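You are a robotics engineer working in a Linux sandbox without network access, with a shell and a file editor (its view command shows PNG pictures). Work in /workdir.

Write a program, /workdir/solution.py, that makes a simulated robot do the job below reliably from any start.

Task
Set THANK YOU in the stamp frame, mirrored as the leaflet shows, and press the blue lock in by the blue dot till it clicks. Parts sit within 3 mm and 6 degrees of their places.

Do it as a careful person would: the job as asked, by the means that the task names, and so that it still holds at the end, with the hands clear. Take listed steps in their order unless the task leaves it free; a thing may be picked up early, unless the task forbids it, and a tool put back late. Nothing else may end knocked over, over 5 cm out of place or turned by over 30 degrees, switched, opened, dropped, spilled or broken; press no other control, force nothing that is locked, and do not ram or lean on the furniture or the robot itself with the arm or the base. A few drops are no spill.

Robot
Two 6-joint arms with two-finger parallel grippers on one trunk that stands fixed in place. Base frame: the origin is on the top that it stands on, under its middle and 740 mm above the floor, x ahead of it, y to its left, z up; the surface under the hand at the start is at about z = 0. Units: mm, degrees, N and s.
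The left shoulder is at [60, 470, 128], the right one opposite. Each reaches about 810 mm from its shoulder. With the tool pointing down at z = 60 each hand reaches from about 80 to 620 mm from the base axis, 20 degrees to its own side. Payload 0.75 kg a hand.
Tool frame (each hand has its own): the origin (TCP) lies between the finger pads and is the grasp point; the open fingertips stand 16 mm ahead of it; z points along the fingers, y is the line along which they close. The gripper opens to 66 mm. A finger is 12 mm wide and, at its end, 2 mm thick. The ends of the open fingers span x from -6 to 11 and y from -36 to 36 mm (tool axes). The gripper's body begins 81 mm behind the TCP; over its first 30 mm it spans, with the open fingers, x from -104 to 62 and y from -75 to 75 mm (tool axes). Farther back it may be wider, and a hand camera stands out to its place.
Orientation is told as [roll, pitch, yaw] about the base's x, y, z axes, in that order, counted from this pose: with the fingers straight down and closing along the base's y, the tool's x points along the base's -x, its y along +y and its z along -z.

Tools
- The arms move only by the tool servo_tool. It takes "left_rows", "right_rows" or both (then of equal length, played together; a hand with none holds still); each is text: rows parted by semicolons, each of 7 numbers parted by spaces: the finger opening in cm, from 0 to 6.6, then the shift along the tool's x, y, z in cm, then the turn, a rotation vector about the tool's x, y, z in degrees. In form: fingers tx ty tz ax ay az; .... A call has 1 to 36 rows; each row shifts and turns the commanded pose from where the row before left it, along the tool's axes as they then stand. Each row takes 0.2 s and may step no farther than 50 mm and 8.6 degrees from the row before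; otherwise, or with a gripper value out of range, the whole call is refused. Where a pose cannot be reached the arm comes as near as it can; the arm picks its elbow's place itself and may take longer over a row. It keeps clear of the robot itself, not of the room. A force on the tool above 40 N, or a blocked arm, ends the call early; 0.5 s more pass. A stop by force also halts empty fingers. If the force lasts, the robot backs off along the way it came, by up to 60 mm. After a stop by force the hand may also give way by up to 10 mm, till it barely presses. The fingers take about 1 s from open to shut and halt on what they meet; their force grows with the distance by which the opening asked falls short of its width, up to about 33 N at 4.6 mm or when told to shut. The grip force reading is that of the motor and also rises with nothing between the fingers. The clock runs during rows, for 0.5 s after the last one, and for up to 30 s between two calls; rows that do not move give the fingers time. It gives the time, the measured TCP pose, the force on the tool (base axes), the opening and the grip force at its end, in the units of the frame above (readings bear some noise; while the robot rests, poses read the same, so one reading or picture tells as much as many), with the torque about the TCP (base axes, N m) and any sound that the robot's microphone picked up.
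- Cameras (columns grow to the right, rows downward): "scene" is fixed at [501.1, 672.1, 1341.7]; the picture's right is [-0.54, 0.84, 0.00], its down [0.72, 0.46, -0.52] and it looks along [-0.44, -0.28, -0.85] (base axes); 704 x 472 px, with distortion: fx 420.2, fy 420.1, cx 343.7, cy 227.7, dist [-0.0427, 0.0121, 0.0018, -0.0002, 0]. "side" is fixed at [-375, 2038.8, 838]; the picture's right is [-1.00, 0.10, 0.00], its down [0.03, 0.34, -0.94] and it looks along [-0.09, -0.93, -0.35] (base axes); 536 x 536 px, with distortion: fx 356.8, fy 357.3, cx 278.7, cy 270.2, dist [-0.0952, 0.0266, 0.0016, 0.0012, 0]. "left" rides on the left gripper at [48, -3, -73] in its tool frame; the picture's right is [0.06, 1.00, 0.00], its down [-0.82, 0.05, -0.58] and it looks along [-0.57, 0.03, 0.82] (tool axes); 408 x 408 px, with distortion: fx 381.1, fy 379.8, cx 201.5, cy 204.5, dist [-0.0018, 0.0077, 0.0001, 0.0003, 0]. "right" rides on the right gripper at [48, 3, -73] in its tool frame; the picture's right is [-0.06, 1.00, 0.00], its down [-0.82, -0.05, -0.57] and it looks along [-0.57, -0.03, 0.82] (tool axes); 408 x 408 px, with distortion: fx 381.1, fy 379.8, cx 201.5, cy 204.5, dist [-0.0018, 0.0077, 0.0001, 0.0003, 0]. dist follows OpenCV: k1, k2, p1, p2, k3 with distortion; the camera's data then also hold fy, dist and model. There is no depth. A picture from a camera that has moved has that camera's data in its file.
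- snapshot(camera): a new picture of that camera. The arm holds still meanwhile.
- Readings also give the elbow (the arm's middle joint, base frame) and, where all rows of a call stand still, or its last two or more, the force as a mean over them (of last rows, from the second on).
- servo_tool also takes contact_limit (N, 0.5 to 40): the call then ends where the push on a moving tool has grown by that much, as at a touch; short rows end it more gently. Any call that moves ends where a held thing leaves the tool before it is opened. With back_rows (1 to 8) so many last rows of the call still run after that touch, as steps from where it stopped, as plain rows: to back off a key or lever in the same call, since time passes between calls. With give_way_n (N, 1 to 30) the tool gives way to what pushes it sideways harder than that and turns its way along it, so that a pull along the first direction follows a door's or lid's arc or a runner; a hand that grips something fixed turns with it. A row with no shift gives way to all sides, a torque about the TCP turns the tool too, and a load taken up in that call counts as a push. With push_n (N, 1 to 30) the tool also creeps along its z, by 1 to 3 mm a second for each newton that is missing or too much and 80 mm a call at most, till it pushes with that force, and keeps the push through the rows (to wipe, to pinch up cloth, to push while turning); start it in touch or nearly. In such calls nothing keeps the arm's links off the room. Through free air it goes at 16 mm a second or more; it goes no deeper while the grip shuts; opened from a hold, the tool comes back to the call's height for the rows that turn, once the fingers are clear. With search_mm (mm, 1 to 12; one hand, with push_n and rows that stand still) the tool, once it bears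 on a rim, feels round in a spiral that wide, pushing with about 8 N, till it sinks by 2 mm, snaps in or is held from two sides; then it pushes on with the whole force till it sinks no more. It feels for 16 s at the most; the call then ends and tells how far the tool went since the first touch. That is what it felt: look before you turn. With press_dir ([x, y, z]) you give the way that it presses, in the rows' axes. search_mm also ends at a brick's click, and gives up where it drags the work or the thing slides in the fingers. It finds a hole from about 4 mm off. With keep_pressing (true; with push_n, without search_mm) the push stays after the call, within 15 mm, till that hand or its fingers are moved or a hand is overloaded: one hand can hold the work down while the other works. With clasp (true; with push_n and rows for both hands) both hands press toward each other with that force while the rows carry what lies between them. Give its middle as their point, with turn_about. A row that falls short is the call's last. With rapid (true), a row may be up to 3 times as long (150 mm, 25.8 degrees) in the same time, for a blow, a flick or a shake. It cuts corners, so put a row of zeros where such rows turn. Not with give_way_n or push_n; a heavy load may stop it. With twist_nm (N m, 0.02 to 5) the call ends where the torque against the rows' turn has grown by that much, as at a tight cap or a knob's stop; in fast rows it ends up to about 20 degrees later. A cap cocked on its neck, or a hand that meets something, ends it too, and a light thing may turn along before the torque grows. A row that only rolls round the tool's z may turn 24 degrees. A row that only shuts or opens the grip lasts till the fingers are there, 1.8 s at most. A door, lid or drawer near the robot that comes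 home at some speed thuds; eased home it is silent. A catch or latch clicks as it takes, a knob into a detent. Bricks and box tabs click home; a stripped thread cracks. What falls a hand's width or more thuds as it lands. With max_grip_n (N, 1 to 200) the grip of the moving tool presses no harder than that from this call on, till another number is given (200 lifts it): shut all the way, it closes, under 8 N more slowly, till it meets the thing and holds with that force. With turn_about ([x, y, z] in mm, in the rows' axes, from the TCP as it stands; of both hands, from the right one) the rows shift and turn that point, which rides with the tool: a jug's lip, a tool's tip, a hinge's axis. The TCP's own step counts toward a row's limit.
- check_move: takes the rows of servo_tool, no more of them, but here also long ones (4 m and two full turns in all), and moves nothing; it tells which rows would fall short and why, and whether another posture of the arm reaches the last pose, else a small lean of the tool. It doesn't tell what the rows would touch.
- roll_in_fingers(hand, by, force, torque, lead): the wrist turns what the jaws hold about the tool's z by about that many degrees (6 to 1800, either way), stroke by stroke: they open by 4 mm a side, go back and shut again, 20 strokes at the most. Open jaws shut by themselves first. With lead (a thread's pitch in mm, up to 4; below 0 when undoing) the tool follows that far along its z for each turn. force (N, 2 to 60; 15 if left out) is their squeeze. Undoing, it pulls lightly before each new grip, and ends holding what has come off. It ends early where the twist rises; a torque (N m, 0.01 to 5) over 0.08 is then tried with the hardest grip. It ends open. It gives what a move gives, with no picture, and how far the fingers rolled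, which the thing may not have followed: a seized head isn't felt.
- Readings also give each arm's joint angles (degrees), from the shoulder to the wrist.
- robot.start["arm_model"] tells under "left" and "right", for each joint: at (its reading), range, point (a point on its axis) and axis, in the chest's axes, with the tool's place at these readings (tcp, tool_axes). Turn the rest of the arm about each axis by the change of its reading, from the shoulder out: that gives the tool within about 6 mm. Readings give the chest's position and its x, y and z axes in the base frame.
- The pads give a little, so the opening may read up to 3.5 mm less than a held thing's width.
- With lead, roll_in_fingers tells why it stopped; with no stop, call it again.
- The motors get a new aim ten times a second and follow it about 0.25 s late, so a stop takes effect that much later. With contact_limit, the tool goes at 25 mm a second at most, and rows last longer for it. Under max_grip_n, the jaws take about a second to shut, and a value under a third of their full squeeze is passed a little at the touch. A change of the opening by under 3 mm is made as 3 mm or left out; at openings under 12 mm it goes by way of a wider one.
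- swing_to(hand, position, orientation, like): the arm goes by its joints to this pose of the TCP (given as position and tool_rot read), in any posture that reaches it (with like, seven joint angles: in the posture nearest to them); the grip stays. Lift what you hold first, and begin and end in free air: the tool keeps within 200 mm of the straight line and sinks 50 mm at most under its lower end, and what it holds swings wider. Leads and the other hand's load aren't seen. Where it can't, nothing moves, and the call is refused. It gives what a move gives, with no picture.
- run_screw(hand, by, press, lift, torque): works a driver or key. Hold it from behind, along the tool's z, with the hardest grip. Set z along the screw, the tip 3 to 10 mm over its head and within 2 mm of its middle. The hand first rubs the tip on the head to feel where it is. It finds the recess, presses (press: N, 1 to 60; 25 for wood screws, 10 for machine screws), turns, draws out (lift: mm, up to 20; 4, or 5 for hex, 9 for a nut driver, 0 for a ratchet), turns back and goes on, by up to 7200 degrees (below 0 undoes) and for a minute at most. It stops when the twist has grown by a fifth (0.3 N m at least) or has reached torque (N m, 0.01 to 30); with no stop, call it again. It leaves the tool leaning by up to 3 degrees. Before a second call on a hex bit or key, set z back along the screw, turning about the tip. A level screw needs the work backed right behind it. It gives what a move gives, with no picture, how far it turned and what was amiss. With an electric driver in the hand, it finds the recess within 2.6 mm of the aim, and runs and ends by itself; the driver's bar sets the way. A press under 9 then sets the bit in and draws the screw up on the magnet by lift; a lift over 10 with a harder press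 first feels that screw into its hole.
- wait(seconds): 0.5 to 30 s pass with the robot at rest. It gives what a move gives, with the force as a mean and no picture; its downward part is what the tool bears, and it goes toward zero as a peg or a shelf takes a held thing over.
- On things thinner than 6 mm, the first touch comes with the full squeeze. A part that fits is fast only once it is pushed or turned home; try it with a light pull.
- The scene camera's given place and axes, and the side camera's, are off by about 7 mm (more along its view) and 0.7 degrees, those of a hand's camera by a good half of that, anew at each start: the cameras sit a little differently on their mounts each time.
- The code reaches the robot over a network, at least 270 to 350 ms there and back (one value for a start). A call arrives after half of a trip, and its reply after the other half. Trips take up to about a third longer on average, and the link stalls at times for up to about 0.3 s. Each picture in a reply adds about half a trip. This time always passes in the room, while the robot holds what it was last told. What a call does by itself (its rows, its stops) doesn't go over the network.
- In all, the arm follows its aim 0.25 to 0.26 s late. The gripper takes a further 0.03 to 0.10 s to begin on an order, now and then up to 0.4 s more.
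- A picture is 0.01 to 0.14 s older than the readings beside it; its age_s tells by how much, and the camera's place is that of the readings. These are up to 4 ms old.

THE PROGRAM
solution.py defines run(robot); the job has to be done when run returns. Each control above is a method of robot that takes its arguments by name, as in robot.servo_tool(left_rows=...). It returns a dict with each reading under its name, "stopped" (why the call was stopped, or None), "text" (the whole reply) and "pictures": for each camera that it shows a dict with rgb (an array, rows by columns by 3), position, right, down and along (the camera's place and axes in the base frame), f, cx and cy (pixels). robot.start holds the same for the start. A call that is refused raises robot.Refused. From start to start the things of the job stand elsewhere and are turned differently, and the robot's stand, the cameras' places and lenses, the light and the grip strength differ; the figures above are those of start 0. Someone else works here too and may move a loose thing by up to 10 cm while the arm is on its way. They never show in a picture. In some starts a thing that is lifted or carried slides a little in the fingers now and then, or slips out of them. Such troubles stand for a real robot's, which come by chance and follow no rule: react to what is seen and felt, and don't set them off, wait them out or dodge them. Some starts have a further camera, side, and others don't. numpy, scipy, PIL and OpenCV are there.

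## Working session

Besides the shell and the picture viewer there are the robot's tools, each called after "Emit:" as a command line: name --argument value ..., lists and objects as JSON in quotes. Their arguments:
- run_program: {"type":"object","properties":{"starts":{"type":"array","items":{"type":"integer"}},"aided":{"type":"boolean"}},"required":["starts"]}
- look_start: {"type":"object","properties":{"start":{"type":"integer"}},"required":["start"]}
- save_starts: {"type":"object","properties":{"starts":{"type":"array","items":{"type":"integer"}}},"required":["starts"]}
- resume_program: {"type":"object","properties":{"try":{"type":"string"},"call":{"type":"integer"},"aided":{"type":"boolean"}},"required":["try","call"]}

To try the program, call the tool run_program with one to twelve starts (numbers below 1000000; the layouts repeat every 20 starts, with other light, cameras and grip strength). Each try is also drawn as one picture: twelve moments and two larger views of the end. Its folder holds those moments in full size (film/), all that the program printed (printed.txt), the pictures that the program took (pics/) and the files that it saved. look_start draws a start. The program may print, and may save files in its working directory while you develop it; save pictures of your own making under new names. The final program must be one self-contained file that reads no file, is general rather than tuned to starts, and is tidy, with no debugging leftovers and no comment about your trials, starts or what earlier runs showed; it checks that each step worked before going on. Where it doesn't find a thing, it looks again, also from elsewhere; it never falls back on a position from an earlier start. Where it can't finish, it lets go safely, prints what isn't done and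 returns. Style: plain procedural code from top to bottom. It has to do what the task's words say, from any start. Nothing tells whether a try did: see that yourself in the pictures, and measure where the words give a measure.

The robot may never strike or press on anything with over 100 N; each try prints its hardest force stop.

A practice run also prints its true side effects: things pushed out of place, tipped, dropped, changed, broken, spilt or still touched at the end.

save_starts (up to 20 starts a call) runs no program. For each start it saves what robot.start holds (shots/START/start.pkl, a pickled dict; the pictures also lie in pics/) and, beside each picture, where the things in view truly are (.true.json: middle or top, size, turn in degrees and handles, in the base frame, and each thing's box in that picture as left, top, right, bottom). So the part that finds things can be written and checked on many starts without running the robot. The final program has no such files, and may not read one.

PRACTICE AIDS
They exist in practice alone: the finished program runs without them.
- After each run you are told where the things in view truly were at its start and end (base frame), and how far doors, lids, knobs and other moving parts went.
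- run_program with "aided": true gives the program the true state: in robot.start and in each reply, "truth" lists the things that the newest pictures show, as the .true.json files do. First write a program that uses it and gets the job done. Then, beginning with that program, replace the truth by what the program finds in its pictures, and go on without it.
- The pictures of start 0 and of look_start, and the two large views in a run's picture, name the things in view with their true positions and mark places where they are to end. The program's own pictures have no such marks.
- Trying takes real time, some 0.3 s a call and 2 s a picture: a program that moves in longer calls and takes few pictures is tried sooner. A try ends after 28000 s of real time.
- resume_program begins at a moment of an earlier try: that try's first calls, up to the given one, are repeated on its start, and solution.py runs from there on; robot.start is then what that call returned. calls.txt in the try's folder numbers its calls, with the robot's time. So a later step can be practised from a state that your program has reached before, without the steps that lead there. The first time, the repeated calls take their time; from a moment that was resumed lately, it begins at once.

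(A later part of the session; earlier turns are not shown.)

Emit:
run_program --starts '[140,141,142,143,144,145,146,147,148,149,150,151]'

```text
start 140: the program ran to its end; ended at 838 s after 387 calls; force stops 0; side effects: none; picture: runs/022_start140/film.png
truly, at the start (base frame, mm): letter u block middle [494.0, 59.0, 29.0], turned -6.0 degrees; letter o block middle [428.0, -172.0, 29.0], turned -119.0 degrees; letter y block middle [361.0, -197.0, 29.0], turned -13.0 degrees; spacer block middle [445.0, 99.0, 26.0], turned 57.0 degrees; letter k block middle [191.0, -207.0, 17.0], turned -16.0 degrees; letter n block middle [346.0, 259.0, 29.0], turned 82.0 degrees; letter a block middle [409.0, 53.0, 29.0], turned -164.0 degrees; letter h block middle [435.0, 145.0, 29.0], turned -82.0 degrees; letter t block middle [485.0, -15.0, 29.0], turned 173.0 degrees; type lock middle [421.0, -30.0, 20.0], turned 109.0 degrees; letter l block middle [360.0, -120.0, 29.0], turned -82.0 degrees; yellow tea towel middle [363.0, -392.0, 8.0], its own corners [[211.0, -347.0, 1.0], [213.0, -478.0, 1.0], [258.0, -437.0, 6.0], [424.0, -284.0, 1.0]], 35% lying open; letter w block middle [435.0, -85.0, 29.0], turned -86.0 degrees; stamp frame middle [280.0, 30.0, 25.0], turned -90.0 degrees; letter e block middle [360.0, 180.0, 29.0], turned -82.0 degrees; type board middle [355.0, 30.0, 10.0], turned -90.0 degrees
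truly, at the end (base frame, mm): letter u block middle [283.0, 101.0, 41.0], turned -91.0 degrees; letter o block middle [282.0, 78.0, 41.0], turned -91.0 degrees; letter y block middle [282.0, 54.0, 41.0], turned -91.0 degrees; spacer block middle [282.0, 36.0, 38.0], turned 89.0 degrees; letter k block middle [282.0, 21.0, 41.0], turned -91.0 degrees; letter n block middle [281.0, 0.0, 41.0], turned -91.0 degrees; letter a block middle [281.0, -23.0, 41.0], turned -91.0 degrees; letter h block middle [281.0, -45.0, 41.0], turned -91.0 degrees; letter t block middle [280.0, -64.0, 41.0], turned -91.0 degrees; type lock middle [283.0, 121.0, 39.0], turned -91.0 degrees; yellow tea towel middle [363.0, -392.0, 8.0], its own corners [[211.0, -347.0, 1.0], [213.0, -478.0, 1.0], [258.0, -437.0, 6.0], [424.0, -284.0, 1.0]], 35% lying open; letter e block middle [360.0, 179.0, 29.0], turned -82.0 degrees; orange t-shirt middle [131.0, 728.0, 32.0], its own corners (two of the hem, then the upper outer ends) [[136.0, 649.0, 1.0], [127.0, 721.0, 1.0], [229.0, 777.0, 1.0], [54.0, 673.0, 1.0]], the middle of its top edge [153.0, 812.0, 5.0], 20% lying open; letter l block middle [360.0, -121.0, 29.0], turned -82.0 degrees; letter w block middle [435.0, -86.0, 29.0], turned -86.0 degrees
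THANK YOU is set and the lock has clicked.

start 141: the program ran to its end; ended at 819 s after 383 calls; force stops 0; side effects: none; picture: runs/022_start141/film.png
truly, at the start (base frame, mm): letter u block middle [383.0, 224.0, 29.0], turned -175.0 degrees; letter o block middle [446.0, -190.0, 29.0], turned 15.0 degrees; letter y block middle [492.0, -1.0, 29.0], turned 155.0 degrees; spacer block middle [362.0, 29.0, 26.0], turned 95.0 degrees; letter k block middle [203.0, -79.0, 17.0], turned -8.0 degrees; letter n block middle [285.0, 293.0, 29.0], turned 28.0 degrees; letter a block middle [418.0, 134.0, 29.0], turned 23.0 degrees; letter h block middle [446.0, 187.0, 29.0], turned -34.0 degrees; letter t block middle [494.0, 100.0, 29.0], turned 12.0 degrees; type lock middle [456.0, 46.0, 20.0], turned 22.0 degrees; letter l block middle [360.0, -120.0, 29.0], turned -82.0 degrees; letter w block middle [435.0, -85.0, 29.0], turned -86.0 degrees; stamp frame middle [280.0, 30.0, 25.0], turned -90.0 degrees; type board middle [355.0, 30.0, 10.0], turned -90.0 degrees; letter e block middle [360.0, 180.0, 29.0], turned -82.0 degrees; leaflet middle [625.0, 30.0, 133.0], turned -90.0 degrees
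truly, at the end (base frame, mm): letter u block middle [282.0, 101.0, 41.0], turned -91.0 degrees; letter o block middle [281.0, 78.0, 41.0], turned 89.0 degrees; letter y block middle [281.0, 54.0, 41.0], turned -91.0 degrees; spacer block middle [281.0, 36.0, 38.0], turned -91.0 degrees; letter k block middle [281.0, 21.0, 41.0], turned -91.0 degrees; letter n block middle [281.0, 0.0, 41.0], turned 89.0 degrees; letter a block middle [280.0, -23.0, 41.0], turned -91.0 degrees; letter h block middle [280.0, -45.0, 41.0], turned -91.0 degrees; letter t block middle [280.0, -64.0, 41.0], turned -91.0 degrees; type lock middle [282.0, 121.0, 39.0], turned 89.0 degrees; yellow tea towel middle [363.0, -392.0, 8.0], its own corners [[211.0, -347.0, 1.0], [213.0, -478.0, 1.0], [258.0, -437.0, 6.0], [424.0, -284.0, 1.0]], 35% lying open; letter e block middle [360.0, 179.0, 29.0], turned -82.0 degrees; orange t-shirt middle [131.0, 728.0, 32.0], its own corners (two of the hem, then the upper outer ends) [[136.0, 649.0, 1.0], [127.0, 721.0, 1.0], [229.0, 777.0, 1.0], [54.0, 673.0, 1.0]], the middle of its top edge [153.0, 812.0, 5.0], 20% lying open; letter l block middle [360.0, -121.0, 29.0], turned -82.0 degrees; letter w block middle [435.0, -86.0, 29.0], turned -86.0 degrees
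THANK YOU is set and the lock has clicked.

start 142: the program ran to its end; ended at 887 s after 399 calls; force stops 0; side effects: none; picture: runs/022_start142/film.png
truly, at the start (base frame, mm): letter u block middle [432.0, 185.0, 29.0], turned 25.0 degrees; letter o block middle [409.0, -129.0, 29.0], turned -79.0 degrees; letter y block middle [456.0, -8.0, 29.0], turned -93.0 degrees; spacer block middle [414.0, -19.0, 26.0], turned -118.0 degrees; letter k block middle [317.0, -270.0, 10.0], turned 71.0 degrees; letter n block middle [341.0, 275.0, 29.0], turned 175.0 degrees; letter a block middle [482.0, 144.0, 29.0], turned -24.0 degrees; letter h block middle [386.0, 77.0, 29.0], turned -170.0 degrees; letter t block middle [472.0, 90.0, 29.0], turned 172.0 degrees; type lock middle [430.0, 89.0, 20.0], turned 30.0 degrees; letter l block middle [360.0, -120.0, 29.0], turned -82.0 degrees; letter e block middle [360.0, 180.0, 29.0], turned -82.0 degrees; letter w block middle [435.0, -85.0, 29.0], turned -86.0 degrees; stamp frame middle [280.0, 30.0, 25.0], turned -90.0 degrees; type board middle [355.0, 30.0, 10.0], turned -90.0 degrees; leaflet middle [623.0, 32.0, 133.0], turned -91.0 degrees
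truly, at the end (base frame, mm): letter u block middle [282.0, 100.0, 41.0], turned -90.0 degrees; letter o block middle [282.0, 77.0, 41.0], turned 90.0 degrees; letter y block middle [282.0, 53.0, 41.0], turned -90.0 degrees; spacer block middle [282.0, 35.0, 38.0], turned -90.0 degrees; letter k block middle [282.0, 20.0, 41.0], turned -90.0 degrees; letter n block middle [281.0, 0.0, 41.0], turned 90.0 degrees; letter a block middle [282.0, -23.0, 41.0], turned -90.0 degrees; letter h block middle [281.0, -45.0, 41.0], turned -90.0 degrees; letter t block middle [281.0, -64.0, 41.0], turned -90.0 degrees; type lock middle [282.0, 120.0, 39.0], turned 90.0 degrees; yellow tea towel middle [363.0, -392.0, 8.0], its own corners [[211.0, -347.0, 1.0], [213.0, -478.0, 1.0], [258.0, -437.0, 6.0], [424.0, -284.0, 1.0]], 35% lying open; letter e block middle [357.0, 181.0, 29.0], turned -80.0 degrees; orange t-shirt middle [131.0, 728.0, 32.0], its own corners (two of the hem, then the upper outer ends) [[135.0, 649.0, 1.0], [127.0, 721.0, 1.0], [229.0, 777.0, 1.0], [54.0, 673.0, 1.0]], the middle of its top edge [153.0, 812.0, 5.0], 20% lying open; letter l block middle [360.0, -121.0, 29.0], turned -82.0 degrees; letter w block middle [435.0, -86.0, 29.0], turned -86.0 degrees
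THANK YOU is set and the lock has clicked.

start 143: the program ran to its end; ended at 794 s after 364 calls; force stops 0; side effects: none; picture: runs/022_start143/film.png
truly, at the start (base frame, mm): letter u block middle [355.0, 245.0, 29.0], turned -86.0 degrees; letter o block middle [367.0, 33.0, 29.0], turned 158.0 degrees; letter y block middle [407.0, -187.0, 29.0], turned -137.0 degrees; spacer block middle [397.0, -72.0, 26.0], turned 16.0 degrees; letter k block middle [342.0, -36.0, 29.0], turned 42.0 degrees; letter n block middle [230.0, 8.0, 29.0], turned 178.0 degrees; letter a block middle [361.0, 333.0, 12.0], turned 38.0 degrees; letter h block middle [428.0, -23.0, 29.0], turned -120.0 degrees; letter t block middle [472.0, 85.0, 29.0], turned -80.0 degrees; type lock middle [386.0, 83.0, 20.0], turned 145.0 degrees; letter l block middle [360.0, -120.0, 29.0], turned -82.0 degrees; letter e block middle [360.0, 180.0, 29.0], turned -82.0 degrees; letter w block middle [435.0, -85.0, 29.0], turned -86.0 degrees; stamp frame middle [280.0, 30.0, 25.0], turned -90.0 degrees; type board middle [355.0, 30.0, 10.0], turned -90.0 degrees; leaflet middle [622.0, -49.0, 133.0], turned -90.0 degrees
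truly, at the end (base frame, mm): letter u block middle [281.0, 100.0, 41.0], turned -90.0 degrees; letter o block middle [281.0, 77.0, 41.0], turned 90.0 degrees; letter y block middle [281.0, 53.0, 41.0], turned -90.0 degrees; spacer block middle [280.0, 36.0, 38.0], turned -90.0 degrees; letter k block middle [280.0, 20.0, 41.0], turned -90.0 degrees; letter n block middle [280.0, 0.0, 41.0], turned -90.0 degrees; letter a block middle [280.0, -23.0, 41.0], turned -90.0 degrees; letter h block middle [281.0, -45.0, 41.0], turned -90.0 degrees; letter t block middle [281.0, -64.0, 41.0], turned -90.0 degrees; type lock middle [281.0, 120.0, 39.0], turned 90.0 degrees; yellow tea towel middle [363.0, -392.0, 8.0], its own corners [[211.0, -347.0, 1.0], [213.0, -478.0, 1.0], [258.0, -437.0, 6.0], [424.0, -284.0, 1.0]], 35% lying open; letter e block middle [360.0, 179.0, 29.0], turned -82.0 degrees; orange t-shirt middle [131.0, 728.0, 32.0], its own corners (two of the hem, then the upper outer ends) [[136.0, 649.0, 1.0], [127.0, 721.0, 1.0], [229.0, 777.0, 1.0], [54.0, 673.0, 1.0]], the middle of its top edge [153.0, 812.0, 5.0], 20% lying open; letter l block middle [360.0, -121.0, 29.0], turned -82.0 degrees; letter w block middle [435.0, -86.0, 29.0], turned -86.0 degrees
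THANK YOU is set and the lock has clicked.

start 144: the program ran to its end; ended at 858 s after 395 calls; force stops 0; side effects: none; picture: runs/022_start144/film.png
truly, at the start (base frame, mm): letter u block middle [419.0, -14.0, 29.0], turned -40.0 degrees; letter o block middle [429.0, -293.0, 16.0], turned 16.0 degrees; letter y block middle [461.0, -136.0, 29.0], turned 118.0 degrees; spacer block middle [374.0, -237.0, 26.0], turned -87.0 degrees; letter k block middle [195.0, -142.0, 17.0], turned 15.0 degrees; letter n block middle [169.0, 36.0, 14.0], turned -131.0 degrees; letter a block middle [406.0, 148.0, 29.0], turned 140.0 degrees; letter h block middle [482.0, 6.0, 29.0], turned -39.0 degrees; letter t block middle [351.0, -27.0, 29.0], turned 28.0 degrees; type lock middle [414.0, 49.0, 20.0], turned -96.0 degrees; letter e block middle [360.0, 180.0, 29.0], turned -82.0 degrees; letter l block middle [360.0, -120.0, 29.0], turned -82.0 degrees; stamp frame middle [280.0, 30.0, 25.0], turned -90.0 degrees; type board middle [355.0, 30.0, 10.0], turned -90.0 degrees; letter w block middle [435.0, -85.0, 29.0], turned -86.0 degrees; yellow tea towel middle [363.0, -392.0, 8.0], its own corners [[211.0, -347.0, 1.0], [213.0, -478.0, 1.0], [258.0, -437.0, 6.0], [424.0, -284.0, 1.0]], 35% lying open
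truly, at the end (base frame, mm): letter u block middle [281.0, 101.0, 41.0], turned -90.0 degrees; letter o block middle [281.0, 78.0, 41.0], turned -90.0 degrees; letter y block middle [281.0, 54.0, 41.0], turned -90.0 degrees; spacer block middle [281.0, 37.0, 38.0], turned 90.0 degrees; letter k block middle [280.0, 21.0, 41.0], turned -90.0 degrees; letter n block middle [281.0, 1.0, 41.0], turned -90.0 degrees; letter a block middle [280.0, -22.0, 41.0], turned -91.0 degrees; letter h block middle [280.0, -44.0, 41.0], turned -91.0 degrees; letter t block middle [280.0, -63.0, 41.0], turned -91.0 degrees; type lock middle [282.0, 121.0, 39.0], turned -91.0 degrees; yellow tea towel middle [363.0, -392.0, 8.0], its own corners [[211.0, -347.0, 1.0], [213.0, -478.0, 1.0], [258.0, -437.0, 6.0], [424.0, -284.0, 1.0]], 35% lying open; letter e block middle [360.0, 180.0, 29.0], turned -82.0 degrees; orange t-shirt middle [131.0, 728.0, 32.0], its own corners (two of the hem, then the upper outer ends) [[136.0, 649.0, 1.0], [127.0, 721.0, 1.0], [229.0, 777.0, 1.0], [54.0, 673.0, 1.0]], the middle of its top edge [153.0, 812.0, 5.0], 20% lying open; letter l block middle [360.0, -120.0, 29.0], turned -82.0 degrees; letter w block middle [435.0, -85.0, 29.0], turned -86.0 degrees
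THANK YOU is set and the lock has clicked.

start 145: the program ran to its end; ended at 652 s after 304 calls; force stops 0; side effects: none; picture: runs/022_start145/film.png
truly, at the start (base frame, mm): letter u block middle [367.0, 235.0, 29.0], turned 93.0 degrees; letter o block middle [452.0, 51.0, 29.0], turned 38.0 degrees; letter y block middle [458.0, -136.0, 29.0], turned -5.0 degrees; spacer block middle [487.0, 196.0, 26.0], turned 144.0 degrees; letter k block middle [192.0, -115.0, 17.0], turned -164.0 degrees; letter n block middle [349.0, 90.0, 29.0], turned 167.0 degrees; letter a block middle [461.0, -180.0, 29.0], turned -168.0 degrees; letter h block middle [403.0, 86.0, 29.0], turned 70.0 degrees; letter t block middle [476.0, 151.0, 29.0], turned 180.0 degrees; type lock middle [433.0, -10.0, 20.0], turned 113.0 degrees; letter l block middle [360.0, -120.0, 29.0], turned -82.0 degrees; letter w block middle [435.0, -85.0, 29.0], turned -86.0 degrees; letter e block middle [360.0, 180.0, 29.0], turned -82.0 degrees; stamp frame middle [280.0, 30.0, 25.0], turned -90.0 degrees; type board middle [355.0, 30.0, 10.0], turned -90.0 degrees; yellow tea towel middle [363.0, -392.0, 8.0], its own corners [[211.0, -347.0, 1.0], [213.0, -478.0, 1.0], [258.0, -437.0, 6.0], [424.0, -284.0, 1.0]], 35% lying open
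truly, at the end (base frame, mm): letter u block middle [282.0, 101.0, 41.0], turned -91.0 degrees; letter o block middle [282.0, 78.0, 41.0], turned -91.0 degrees; letter y block middle [281.0, 54.0, 41.0], turned -91.0 degrees; spacer block middle [282.0, 37.0, 38.0], turned -91.0 degrees; letter k block middle [281.0, 21.0, 41.0], turned -91.0 degrees; letter n block middle [281.0, 1.0, 41.0], turned 89.0 degrees; letter a block middle [281.0, -22.0, 41.0], turned -91.0 degrees; letter h block middle [280.0, -44.0, 41.0], turned 89.0 degrees; letter t block middle [280.0, -63.0, 41.0], turned -91.0 degrees; type lock middle [282.0, 121.0, 39.0], turned 89.0 degrees; yellow tea towel middle [363.0, -392.0, 8.0], its own corners [[211.0, -347.0, 1.0], [213.0, -478.0, 1.0], [258.0, -437.0, 6.0], [424.0, -284.0, 1.0]], 35% lying open; letter e block middle [360.0, 180.0, 29.0], turned -82.0 degrees; orange t-shirt middle [131.0, 728.0, 32.0], its own corners (two of the hem, then the upper outer ends) [[136.0, 649.0, 1.0], [127.0, 721.0, 1.0], [229.0, 777.0, 1.0], [54.0, 673.0, 1.0]], the middle of its top edge [153.0, 812.0, 5.0], 20% lying open; letter l block middle [360.0, -120.0, 29.0], turned -82.0 degrees; letter w block middle [439.0, -85.0, 29.0], turned -86.0 degrees
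THANK YOU is set and the lock has clicked.

start 146: the program ran to its end; ended at 725 s after 325 calls; force stops 0; side effects: none; picture: runs/022_start146/film.png
truly, at the start (base frame, mm): letter u block middle [352.0, -81.0, 29.0], turned -74.0 degrees; letter o block middle [518.0, -42.0, 14.0], turned -100.0 degrees; letter y block middle [433.0, -12.0, 29.0], turned -100.0 degrees; spacer block middle [401.0, -87.0, 26.0], turned 178.0 degrees; letter k block middle [197.0, -231.0, 17.0], turned 103.0 degrees; letter n block middle [307.0, 196.0, 29.0], turned 30.0 degrees; letter a block middle [432.0, 186.0, 29.0], turned 78.0 degrees; letter h block middle [462.0, 107.0, 29.0], turned -46.0 degrees; letter t block middle [419.0, -178.0, 29.0], turned 122.0 degrees; type lock middle [477.0, 153.0, 20.0], turned 1.0 degrees; letter e block middle [360.0, 180.0, 29.0], turned -82.0 degrees; letter l block middle [360.0, -120.0, 29.0], turned -82.0 degrees; stamp frame middle [280.0, 30.0, 25.0], turned -90.0 degrees; type board middle [355.0, 30.0, 10.0], turned -90.0 degrees; letter w block middle [435.0, -85.0, 29.0], turned -86.0 degrees; yellow tea towel middle [363.0, -392.0, 8.0], its own corners [[211.0, -347.0, 1.0], [213.0, -478.0, 1.0], [258.0, -437.0, 6.0], [424.0, -284.0, 1.0]], 35% lying open
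truly, at the end (base frame, mm): letter u block middle [282.0, 100.0, 41.0], turned -90.0 degrees; letter o block middle [282.0, 77.0, 41.0], turned -90.0 degrees; letter y block middle [282.0, 54.0, 41.0], turned -90.0 degrees; spacer block middle [282.0, 36.0, 38.0], turned 90.0 degrees; letter k block middle [282.0, 20.0, 41.0], turned -90.0 degrees; letter n block middle [282.0, 0.0, 41.0], turned -90.0 degrees; letter a block middle [282.0, -23.0, 41.0], turned -90.0 degrees; letter h block middle [281.0, -45.0, 41.0], turned 90.0 degrees; letter t block middle [281.0, -64.0, 41.0], turned -90.0 degrees; type lock middle [282.0, 120.0, 39.0], turned -91.0 degrees; yellow tea towel middle [363.0, -392.0, 8.0], its own corners [[211.0, -347.0, 1.0], [213.0, -478.0, 1.0], [258.0, -437.0, 6.0], [424.0, -284.0, 1.0]], 35% lying open; letter e block middle [360.0, 179.0, 29.0], turned -82.0 degrees; orange t-shirt middle [131.0, 728.0, 32.0], its own corners (two of the hem, then the upper outer ends) [[136.0, 649.0, 1.0], [127.0, 721.0, 1.0], [229.0, 777.0, 1.0], [54.0, 673.0, 1.0]], the middle of its top edge [153.0, 812.0, 5.0], 20% lying open; letter l block middle [360.0, -121.0, 29.0], turned -82.0 degrees; letter w block middle [435.0, -86.0, 29.0], turned -86.0 degrees
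THANK YOU is set and the lock has clicked.

start 147: the program ran to its end; ended at 826 s after 363 calls; force stops 0; side effects: none; picture: runs/022_start147/film.png
truly, at the start (base frame, mm): letter u block middle [379.0, 328.0, 11.0], turned 55.0 degrees; letter o block middle [386.0, -216.0, 29.0], turned 45.0 degrees; letter y block middle [424.0, 197.0, 29.0], turned 108.0 degrees; spacer block middle [442.0, -45.0, 26.0], turned -102.0 degrees; letter k block middle [222.0, -194.0, 29.0], turned 19.0 degrees; letter n block middle [301.0, 342.0, 11.0], turned 14.0 degrees; letter a block middle [490.0, 137.0, 29.0], turned -144.0 degrees; letter h block middle [473.0, 184.0, 29.0], turned 167.0 degrees; letter t block middle [391.0, 122.0, 29.0], turned 36.0 degrees; type lock middle [508.0, -57.0, 14.0], turned 0.0 degrees; letter e block middle [360.0, 180.0, 29.0], turned -82.0 degrees; letter l block middle [360.0, -120.0, 29.0], turned -82.0 degrees; stamp frame middle [280.0, 30.0, 25.0], turned -90.0 degrees; letter w block middle [435.0, -85.0, 29.0], turned -86.0 degrees; type board middle [355.0, 30.0, 10.0], turned -90.0 degrees; leaflet middle [632.0, -23.0, 133.0], turned -91.0 degrees
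truly, at the end (base frame, mm): letter u block middle [281.0, 101.0, 41.0], turned -90.0 degrees; letter o block middle [281.0, 78.0, 41.0], turned 90.0 degrees; letter y block middle [281.0, 54.0, 41.0], turned -90.0 degrees; spacer block middle [281.0, 36.0, 38.0], turned 90.0 degrees; letter k block middle [281.0, 21.0, 41.0], turned -90.0 degrees; letter n block middle [281.0, 0.0, 41.0], turned -90.0 degrees; letter a block middle [281.0, -23.0, 41.0], turned -90.0 degrees; letter h block middle [281.0, -45.0, 41.0], turned -90.0 degrees; letter t block middle [282.0, -64.0, 41.0], turned -90.0 degrees; type lock middle [280.0, 121.0, 39.0], turned -90.0 degrees; yellow tea towel middle [363.0, -392.0, 8.0], its own corners [[211.0, -347.0, 1.0], [213.0, -478.0, 1.0], [258.0, -437.0, 6.0], [424.0, -284.0, 1.0]], 35% lying open; letter e block middle [360.0, 180.0, 29.0], turned -82.0 degrees; orange t-shirt middle [131.0, 728.0, 32.0], its own corners (two of the hem, then the upper outer ends) [[135.0, 649.0, 1.0], [127.0, 721.0, 1.0], [229.0, 777.0, 1.0], [54.0, 673.0, 1.0]], the middle of its top edge [153.0, 812.0, 5.0], 20% lying open; letter l block middle [360.0, -120.0, 29.0], turned -82.0 degrees; letter w block middle [435.0, -85.0, 29.0], turned -86.0 degrees
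THANK YOU is set and the lock has clicked.

start 148: the program ran to its end; ended at 802 s after 379 calls; force stops 0; side effects: none; picture: runs/022_start148/film.png
truly, at the start (base frame, mm): letter u block middle [355.0, 245.0, 29.0], turned -86.0 degrees; letter o block middle [467.0, 57.0, 29.0], turned 98.0 degrees; letter y block middle [385.0, -211.0, 29.0], turned -52.0 degrees; spacer block middle [425.0, 140.0, 26.0], turned 97.0 degrees; letter k block middle [196.0, -103.0, 17.0], turned 37.0 degrees; letter n block middle [296.0, 290.0, 29.0], turned -28.0 degrees; letter a block middle [471.0, 11.0, 29.0], turned -30.0 degrees; letter h block middle [420.0, -135.0, 29.0], turned -146.0 degrees; letter t block middle [406.0, 95.0, 29.0], turned 70.0 degrees; type lock middle [404.0, -1.0, 20.0], turned 78.0 degrees; letter l block middle [360.0, -120.0, 29.0], turned -82.0 degrees; letter w block middle [435.0, -85.0, 29.0], turned -86.0 degrees; letter e block middle [360.0, 180.0, 29.0], turned -82.0 degrees; stamp frame middle [280.0, 30.0, 25.0], turned -90.0 degrees; type board middle [355.0, 30.0, 10.0], turned -90.0 degrees; yellow tea towel middle [363.0, -392.0, 8.0], its own corners [[211.0, -347.0, 1.0], [213.0, -478.0, 1.0], [258.0, -437.0, 6.0], [424.0, -284.0, 1.0]], 35% lying open
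truly, at the end (base frame, mm): letter u block middle [283.0, 102.0, 41.0], turned -91.0 degrees; letter o block middle [283.0, 79.0, 41.0], turned -91.0 degrees; letter y block middle [282.0, 55.0, 41.0], turned -91.0 degrees; spacer block middle [282.0, 38.0, 38.0], turned -91.0 degrees; letter k block middle [281.0, 23.0, 41.0], turned -91.0 degrees; letter n block middle [281.0, 2.0, 41.0], turned -91.0 degrees; letter a block middle [280.0, -21.0, 41.0], turned -91.0 degrees; letter h block middle [280.0, -43.0, 41.0], turned -91.0 degrees; letter t block middle [279.0, -62.0, 41.0], turned -91.0 degrees; type lock middle [284.0, 123.0, 39.0], turned 88.0 degrees; yellow tea towel middle [363.0, -392.0, 8.0], its own corners [[211.0, -347.0, 1.0], [213.0, -478.0, 1.0], [258.0, -437.0, 6.0], [424.0, -284.0, 1.0]], 35% lying open; letter e block middle [360.0, 179.0, 29.0], turned -82.0 degrees; orange t-shirt middle [131.0, 728.0, 32.0], its own corners (two of the hem, then the upper outer ends) [[136.0, 649.0, 1.0], [127.0, 721.0, 1.0], [229.0, 777.0, 1.0], [54.0, 673.0, 1.0]], the middle of its top edge [153.0, 812.0, 5.0], 20% lying open; letter l block middle [360.0, -121.0, 29.0], turned -82.0 degrees; letter w block middle [435.0, -86.0, 29.0], turned -86.0 degrees
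THANK YOU is set and the lock has clicked.

start 149: the program ran to its end; ended at 813 s after 378 calls; force stops 0; side effects: none; picture: runs/022_start149/film.png
truly, at the start (base frame, mm): letter u block middle [450.0, 31.0, 29.0], turned -83.0 degrees; letter o block middle [409.0, -187.0, 29.0], turned -58.0 degrees; letter y block middle [490.0, 83.0, 29.0], turned -20.0 degrees; spacer block middle [388.0, 129.0, 26.0], turned 80.0 degrees; letter k block middle [247.0, -219.0, 29.0], turned -96.0 degrees; letter n block middle [283.0, 212.0, 29.0], turned 108.0 degrees; letter a block middle [471.0, -134.0, 29.0], turned 27.0 degrees; letter h block middle [477.0, -25.0, 29.0], turned -80.0 degrees; letter t block middle [390.0, 58.0, 29.0], turned -30.0 degrees; type lock middle [423.0, -46.0, 20.0], turned -93.0 degrees; letter l block middle [360.0, -120.0, 29.0], turned -82.0 degrees; letter e block middle [360.0, 180.0, 29.0], turned -82.0 degrees; letter w block middle [435.0, -85.0, 29.0], turned -86.0 degrees; stamp frame middle [280.0, 30.0, 25.0], turned -90.0 degrees; type board middle [355.0, 30.0, 10.0], turned -90.0 degrees; leaflet middle [623.0, 49.0, 133.0], turned -91.0 degrees
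truly, at the end (base frame, mm): letter u block middle [281.0, 101.0, 41.0], turned -90.0 degrees; letter o block middle [281.0, 77.0, 41.0], turned 90.0 degrees; letter y block middle [281.0, 53.0, 41.0], turned -90.0 degrees; spacer block middle [281.0, 36.0, 38.0], turned 90.0 degrees; letter k block middle [281.0, 20.0, 41.0], turned -90.0 degrees; letter n block middle [281.0, 0.0, 41.0], turned -90.0 degrees; letter a block middle [281.0, -23.0, 41.0], turned -90.0 degrees; letter h block middle [281.0, -45.0, 41.0], turned 90.0 degrees; letter t block middle [281.0, -64.0, 41.0], turned -90.0 degrees; type lock middle [281.0, 120.0, 39.0], turned 90.0 degrees; yellow tea towel middle [363.0, -392.0, 8.0], its own corners [[211.0, -347.0, 1.0], [213.0, -478.0, 1.0], [258.0, -437.0, 6.0], [424.0, -284.0, 1.0]], 35% lying open; letter e block middle [360.0, 179.0, 29.0], turned -82.0 degrees; orange t-shirt middle [131.0, 728.0, 32.0], its own corners (two of the hem, then the upper outer ends) [[136.0, 649.0, 1.0], [127.0, 721.0, 1.0], [229.0, 777.0, 1.0], [54.0, 673.0, 1.0]], the middle of its top edge [153.0, 812.0, 5.0], 20% lying open; letter l block middle [360.0, -121.0, 29.0], turned -82.0 degrees; letter w block middle [435.0, -86.0, 29.0], turned -86.0 degrees
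THANK YOU is set and the lock has clicked.

start 150: the program ran to its end; ended at 737 s after 344 calls; force stops 0; side effects: none; picture: runs/022_start150/film.png
truly, at the start (base frame, mm): letter u block middle [355.0, 245.0, 29.0], turned -86.0 degrees; letter o block middle [404.0, -255.0, 17.0], turned 85.0 degrees; letter y block middle [402.0, -130.0, 29.0], turned -173.0 degrees; spacer block middle [386.0, -75.0, 26.0], turned -32.0 degrees; letter k block middle [328.0, -276.0, 10.0], turned -179.0 degrees; letter n block middle [297.0, 290.0, 29.0], turned -74.0 degrees; letter a block middle [487.0, -55.0, 29.0], turned 94.0 degrees; letter h block middle [423.0, 37.0, 29.0], turned -164.0 degrees; letter t block middle [421.0, -41.0, 29.0], turned -180.0 degrees; type lock middle [481.0, 113.0, 20.0], turned -24.0 degrees; letter l block middle [360.0, -120.0, 29.0], turned -82.0 degrees; letter e block middle [360.0, 180.0, 29.0], turned -82.0 degrees; stamp frame middle [280.0, 30.0, 25.0], turned -90.0 degrees; type board middle [355.0, 30.0, 10.0], turned -90.0 degrees; letter w block middle [435.0, -85.0, 29.0], turned -86.0 degrees; yellow tea towel middle [363.0, -392.0, 8.0], its own corners [[211.0, -347.0, 1.0], [213.0, -478.0, 1.0], [258.0, -437.0, 6.0], [424.0, -284.0, 1.0]], 35% lying open
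truly, at the end (base frame, mm): letter u block middle [282.0, 97.0, 41.0], turned -90.0 degrees; letter o block middle [282.0, 74.0, 41.0], turned 90.0 degrees; letter y block middle [282.0, 50.0, 41.0], turned -90.0 degrees; spacer block middle [281.0, 32.0, 38.0], turned -90.0 degrees; letter k block middle [281.0, 17.0, 41.0], turned -90.0 degrees; letter n block middle [281.0, -4.0, 41.0], turned -90.0 degrees; letter a block middle [281.0, -26.0, 41.0], turned -90.0 degrees; letter h block middle [280.0, -48.0, 41.0], turned 90.0 degrees; letter t block middle [280.0, -67.0, 41.0], turned -90.0 degrees; type lock middle [282.0, 117.0, 39.0], turned 89.0 degrees; yellow tea towel middle [363.0, -392.0, 8.0], its own corners [[211.0, -347.0, 1.0], [213.0, -478.0, 1.0], [258.0, -437.0, 6.0], [424.0, -284.0, 1.0]], 35% lying open; letter e block middle [361.0, 176.0, 29.0], turned -82.0 degrees; orange t-shirt middle [131.0, 728.0, 32.0], its own corners (two of the hem, then the upper outer ends) [[136.0, 649.0, 1.0], [127.0, 721.0, 1.0], [229.0, 777.0, 1.0], [54.0, 673.0, 1.0]], the middle of its top edge [153.0, 812.0, 5.0], 20% lying open; letter l block middle [362.0, -124.0, 29.0], turned -82.0 degrees; letter w block middle [437.0, -88.0, 29.0], turned -86.0 degrees
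THANK YOU is set and the lock has clicked.

start 151: the program ran to its end; ended at 990 s after 450 calls; force stops 0; side effects: none; picture: runs/022_start151/film.png
truly, at the start (base frame, mm): letter u block middle [468.0, 195.0, 29.0], turned 65.0 degrees; letter o block middle [484.0, 9.0, 29.0], turned 109.0 degrees; letter y block middle [360.0, -170.0, 29.0], turned -78.0 degrees; spacer block middle [361.0, -215.0, 26.0], turned 141.0 degrees; letter k block middle [166.0, -68.0, 10.0], turned -122.0 degrees; letter n block middle [305.0, 210.0, 29.0], turned -52.0 degrees; letter a block middle [428.0, -155.0, 29.0], turned -29.0 degrees; letter h block middle [516.0, 120.0, 14.0], turned 88.0 degrees; letter t block middle [376.0, 259.0, 29.0], turned -170.0 degrees; type lock middle [419.0, 75.0, 20.0], turned 77.0 degrees; letter e block middle [360.0, 180.0, 29.0], turned -82.0 degrees; stamp frame middle [280.0, 30.0, 25.0], turned -90.0 degrees; type board middle [355.0, 30.0, 10.0], turned -90.0 degrees; letter l block middle [360.0, -120.0, 29.0], turned -82.0 degrees; letter w block middle [435.0, -85.0, 29.0], turned -86.0 degrees; leaflet middle [637.0, 39.0, 133.0], turned -90.0 degrees
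truly, at the end (base frame, mm): letter u block middle [284.0, 101.0, 41.0], turned -92.0 degrees; letter o block middle [283.0, 78.0, 41.0], turned 88.0 degrees; letter y block middle [282.0, 54.0, 41.0], turned -92.0 degrees; spacer block middle [282.0, 37.0, 38.0], turned 88.0 degrees; letter k block middle [281.0, 21.0, 41.0], turned -92.0 degrees; letter n block middle [280.0, 1.0, 41.0], turned -92.0 degrees; letter a block middle [279.0, -22.0, 41.0], turned -92.0 degrees; letter h block middle [278.0, -44.0, 41.0], turned -92.0 degrees; letter t block middle [278.0, -63.0, 41.0], turned -92.0 degrees; type lock middle [284.0, 121.0, 39.0], turned 88.0 degrees; yellow tea towel middle [363.0, -392.0, 8.0], its own corners [[211.0, -347.0, 1.0], [213.0, -478.0, 1.0], [258.0, -437.0, 6.0], [424.0, -284.0, 1.0]], 35% lying open; letter e block middle [360.0, 180.0, 29.0], turned -82.0 degrees; orange t-shirt middle [131.0, 728.0, 32.0], its own corners (two of the hem, then the upper outer ends) [[136.0, 649.0, 1.0], [127.0, 721.0, 1.0], [229.0, 777.0, 1.0], [54.0, 673.0, 1.0]], the middle of its top edge [153.0, 812.0, 5.0], 20% lying open; letter l block middle [360.0, -120.0, 29.0], turned -82.0 degrees; letter w block middle [435.0, -85.0, 29.0], turned -86.0 degrees
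THANK YOU is set and the lock has clicked.
```

View /workdir/runs/022_start151/film.png

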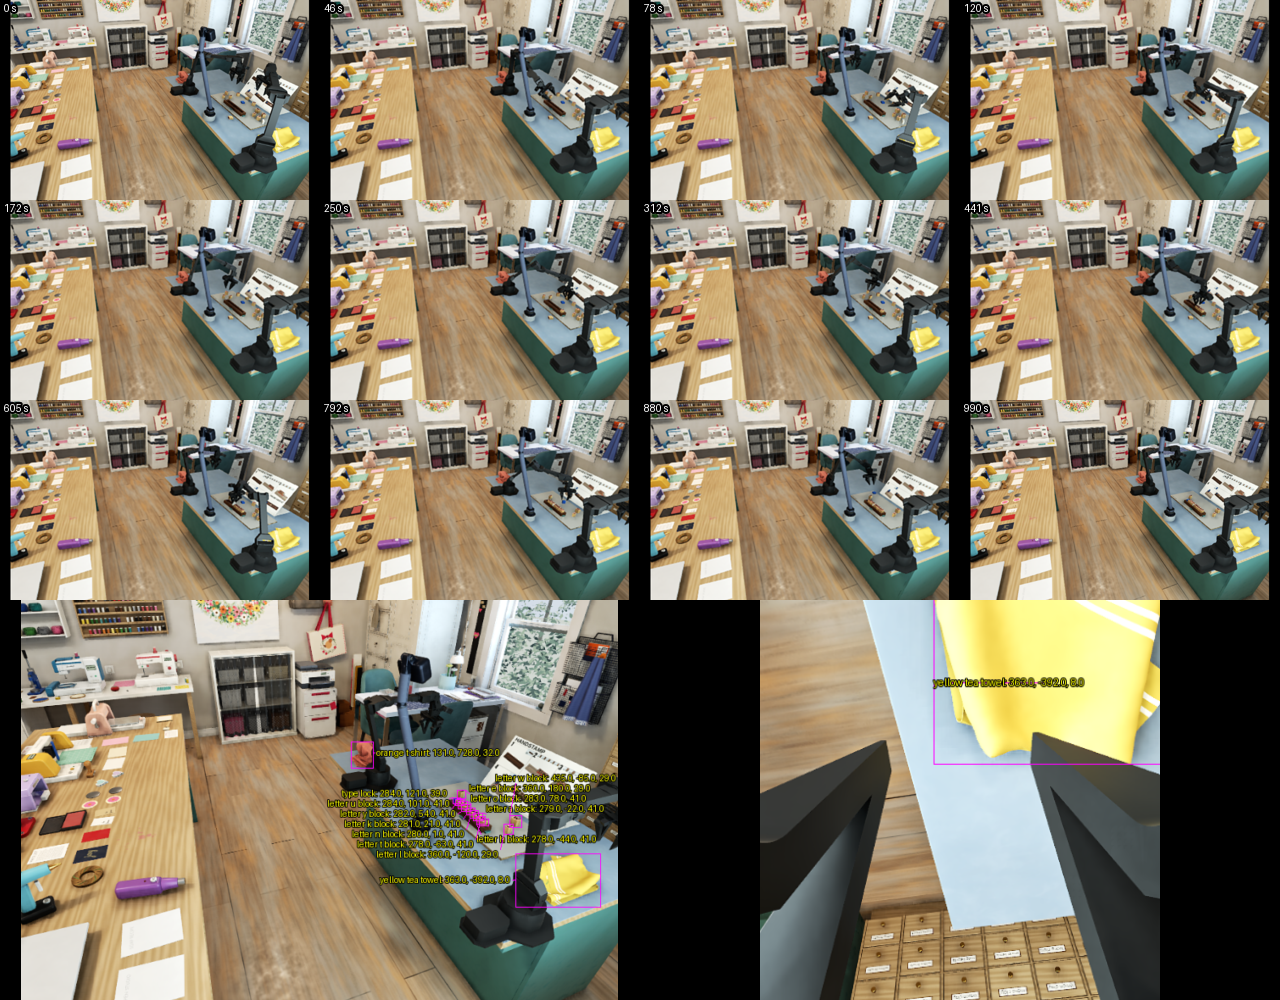

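```bash
cd /workdir && cmp solution.py data/sol_022.py && echo same; ls runs/022_start151; ls runs/022_start151/film; ls runs/022_start151/pics | tail -6; tail -12 runs/022_start151/calls.txt | cut -c1-200
```

```text
same
calls.txt
film
film.png
pics
printed.txt
solution.py
00_0s.png
01_46s.png
02_78s.png
03_120s.png
04_172s.png
05_250s.png
06_312s.png
07_441s.png
08_605s.png
09_792s.png
10_880s.png
11_990s.png
490_left.json
490_left.png
492_left.json
492_left.png
500_left.json
500_left.png
439 967.0 s servo_tool
440 967.3 s snapshot
441 970.2 s servo_tool
442 972.2 s servo_tool
443 975.1 s servo_tool
444 977.1 s servo_tool
445 979.8 s servo_tool
446 982.5 s servo_tool
447 982.8 s snapshot
448 987.0 s servo_tool
449 988.1 s swing_to
450 989.8 s servo_tool
```

```bash
cd /workdir && cat > last.py <<'E'
# last.py PREFIX : the last hand picture of each try -> v/last.png
import glob,sys,cv2,numpy as np,os
ims=[]
for d in sorted(glob.glob('runs/'+sys.argv[1]+'*')):
    f=sorted(glob.glob(d+'/pics/*.png'),key=lambda p:int(os.path.basename(p).split('_')[0]))[-1]
    im=cv2.imread(f);cv2.putText(im,d.split('start')[1],(4,24),0,.9,(0,255,0),2);ims.append(im)
ims+=[np.zeros_like(ims[0])]*(-len(ims)%4)
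cv2.imwrite('v/last.png',np.vstack([np.hstack(ims[i:i+4]) for i in range(0,len(ims),4)]))
E
python last.py 022_
```

```text
(no output)
```

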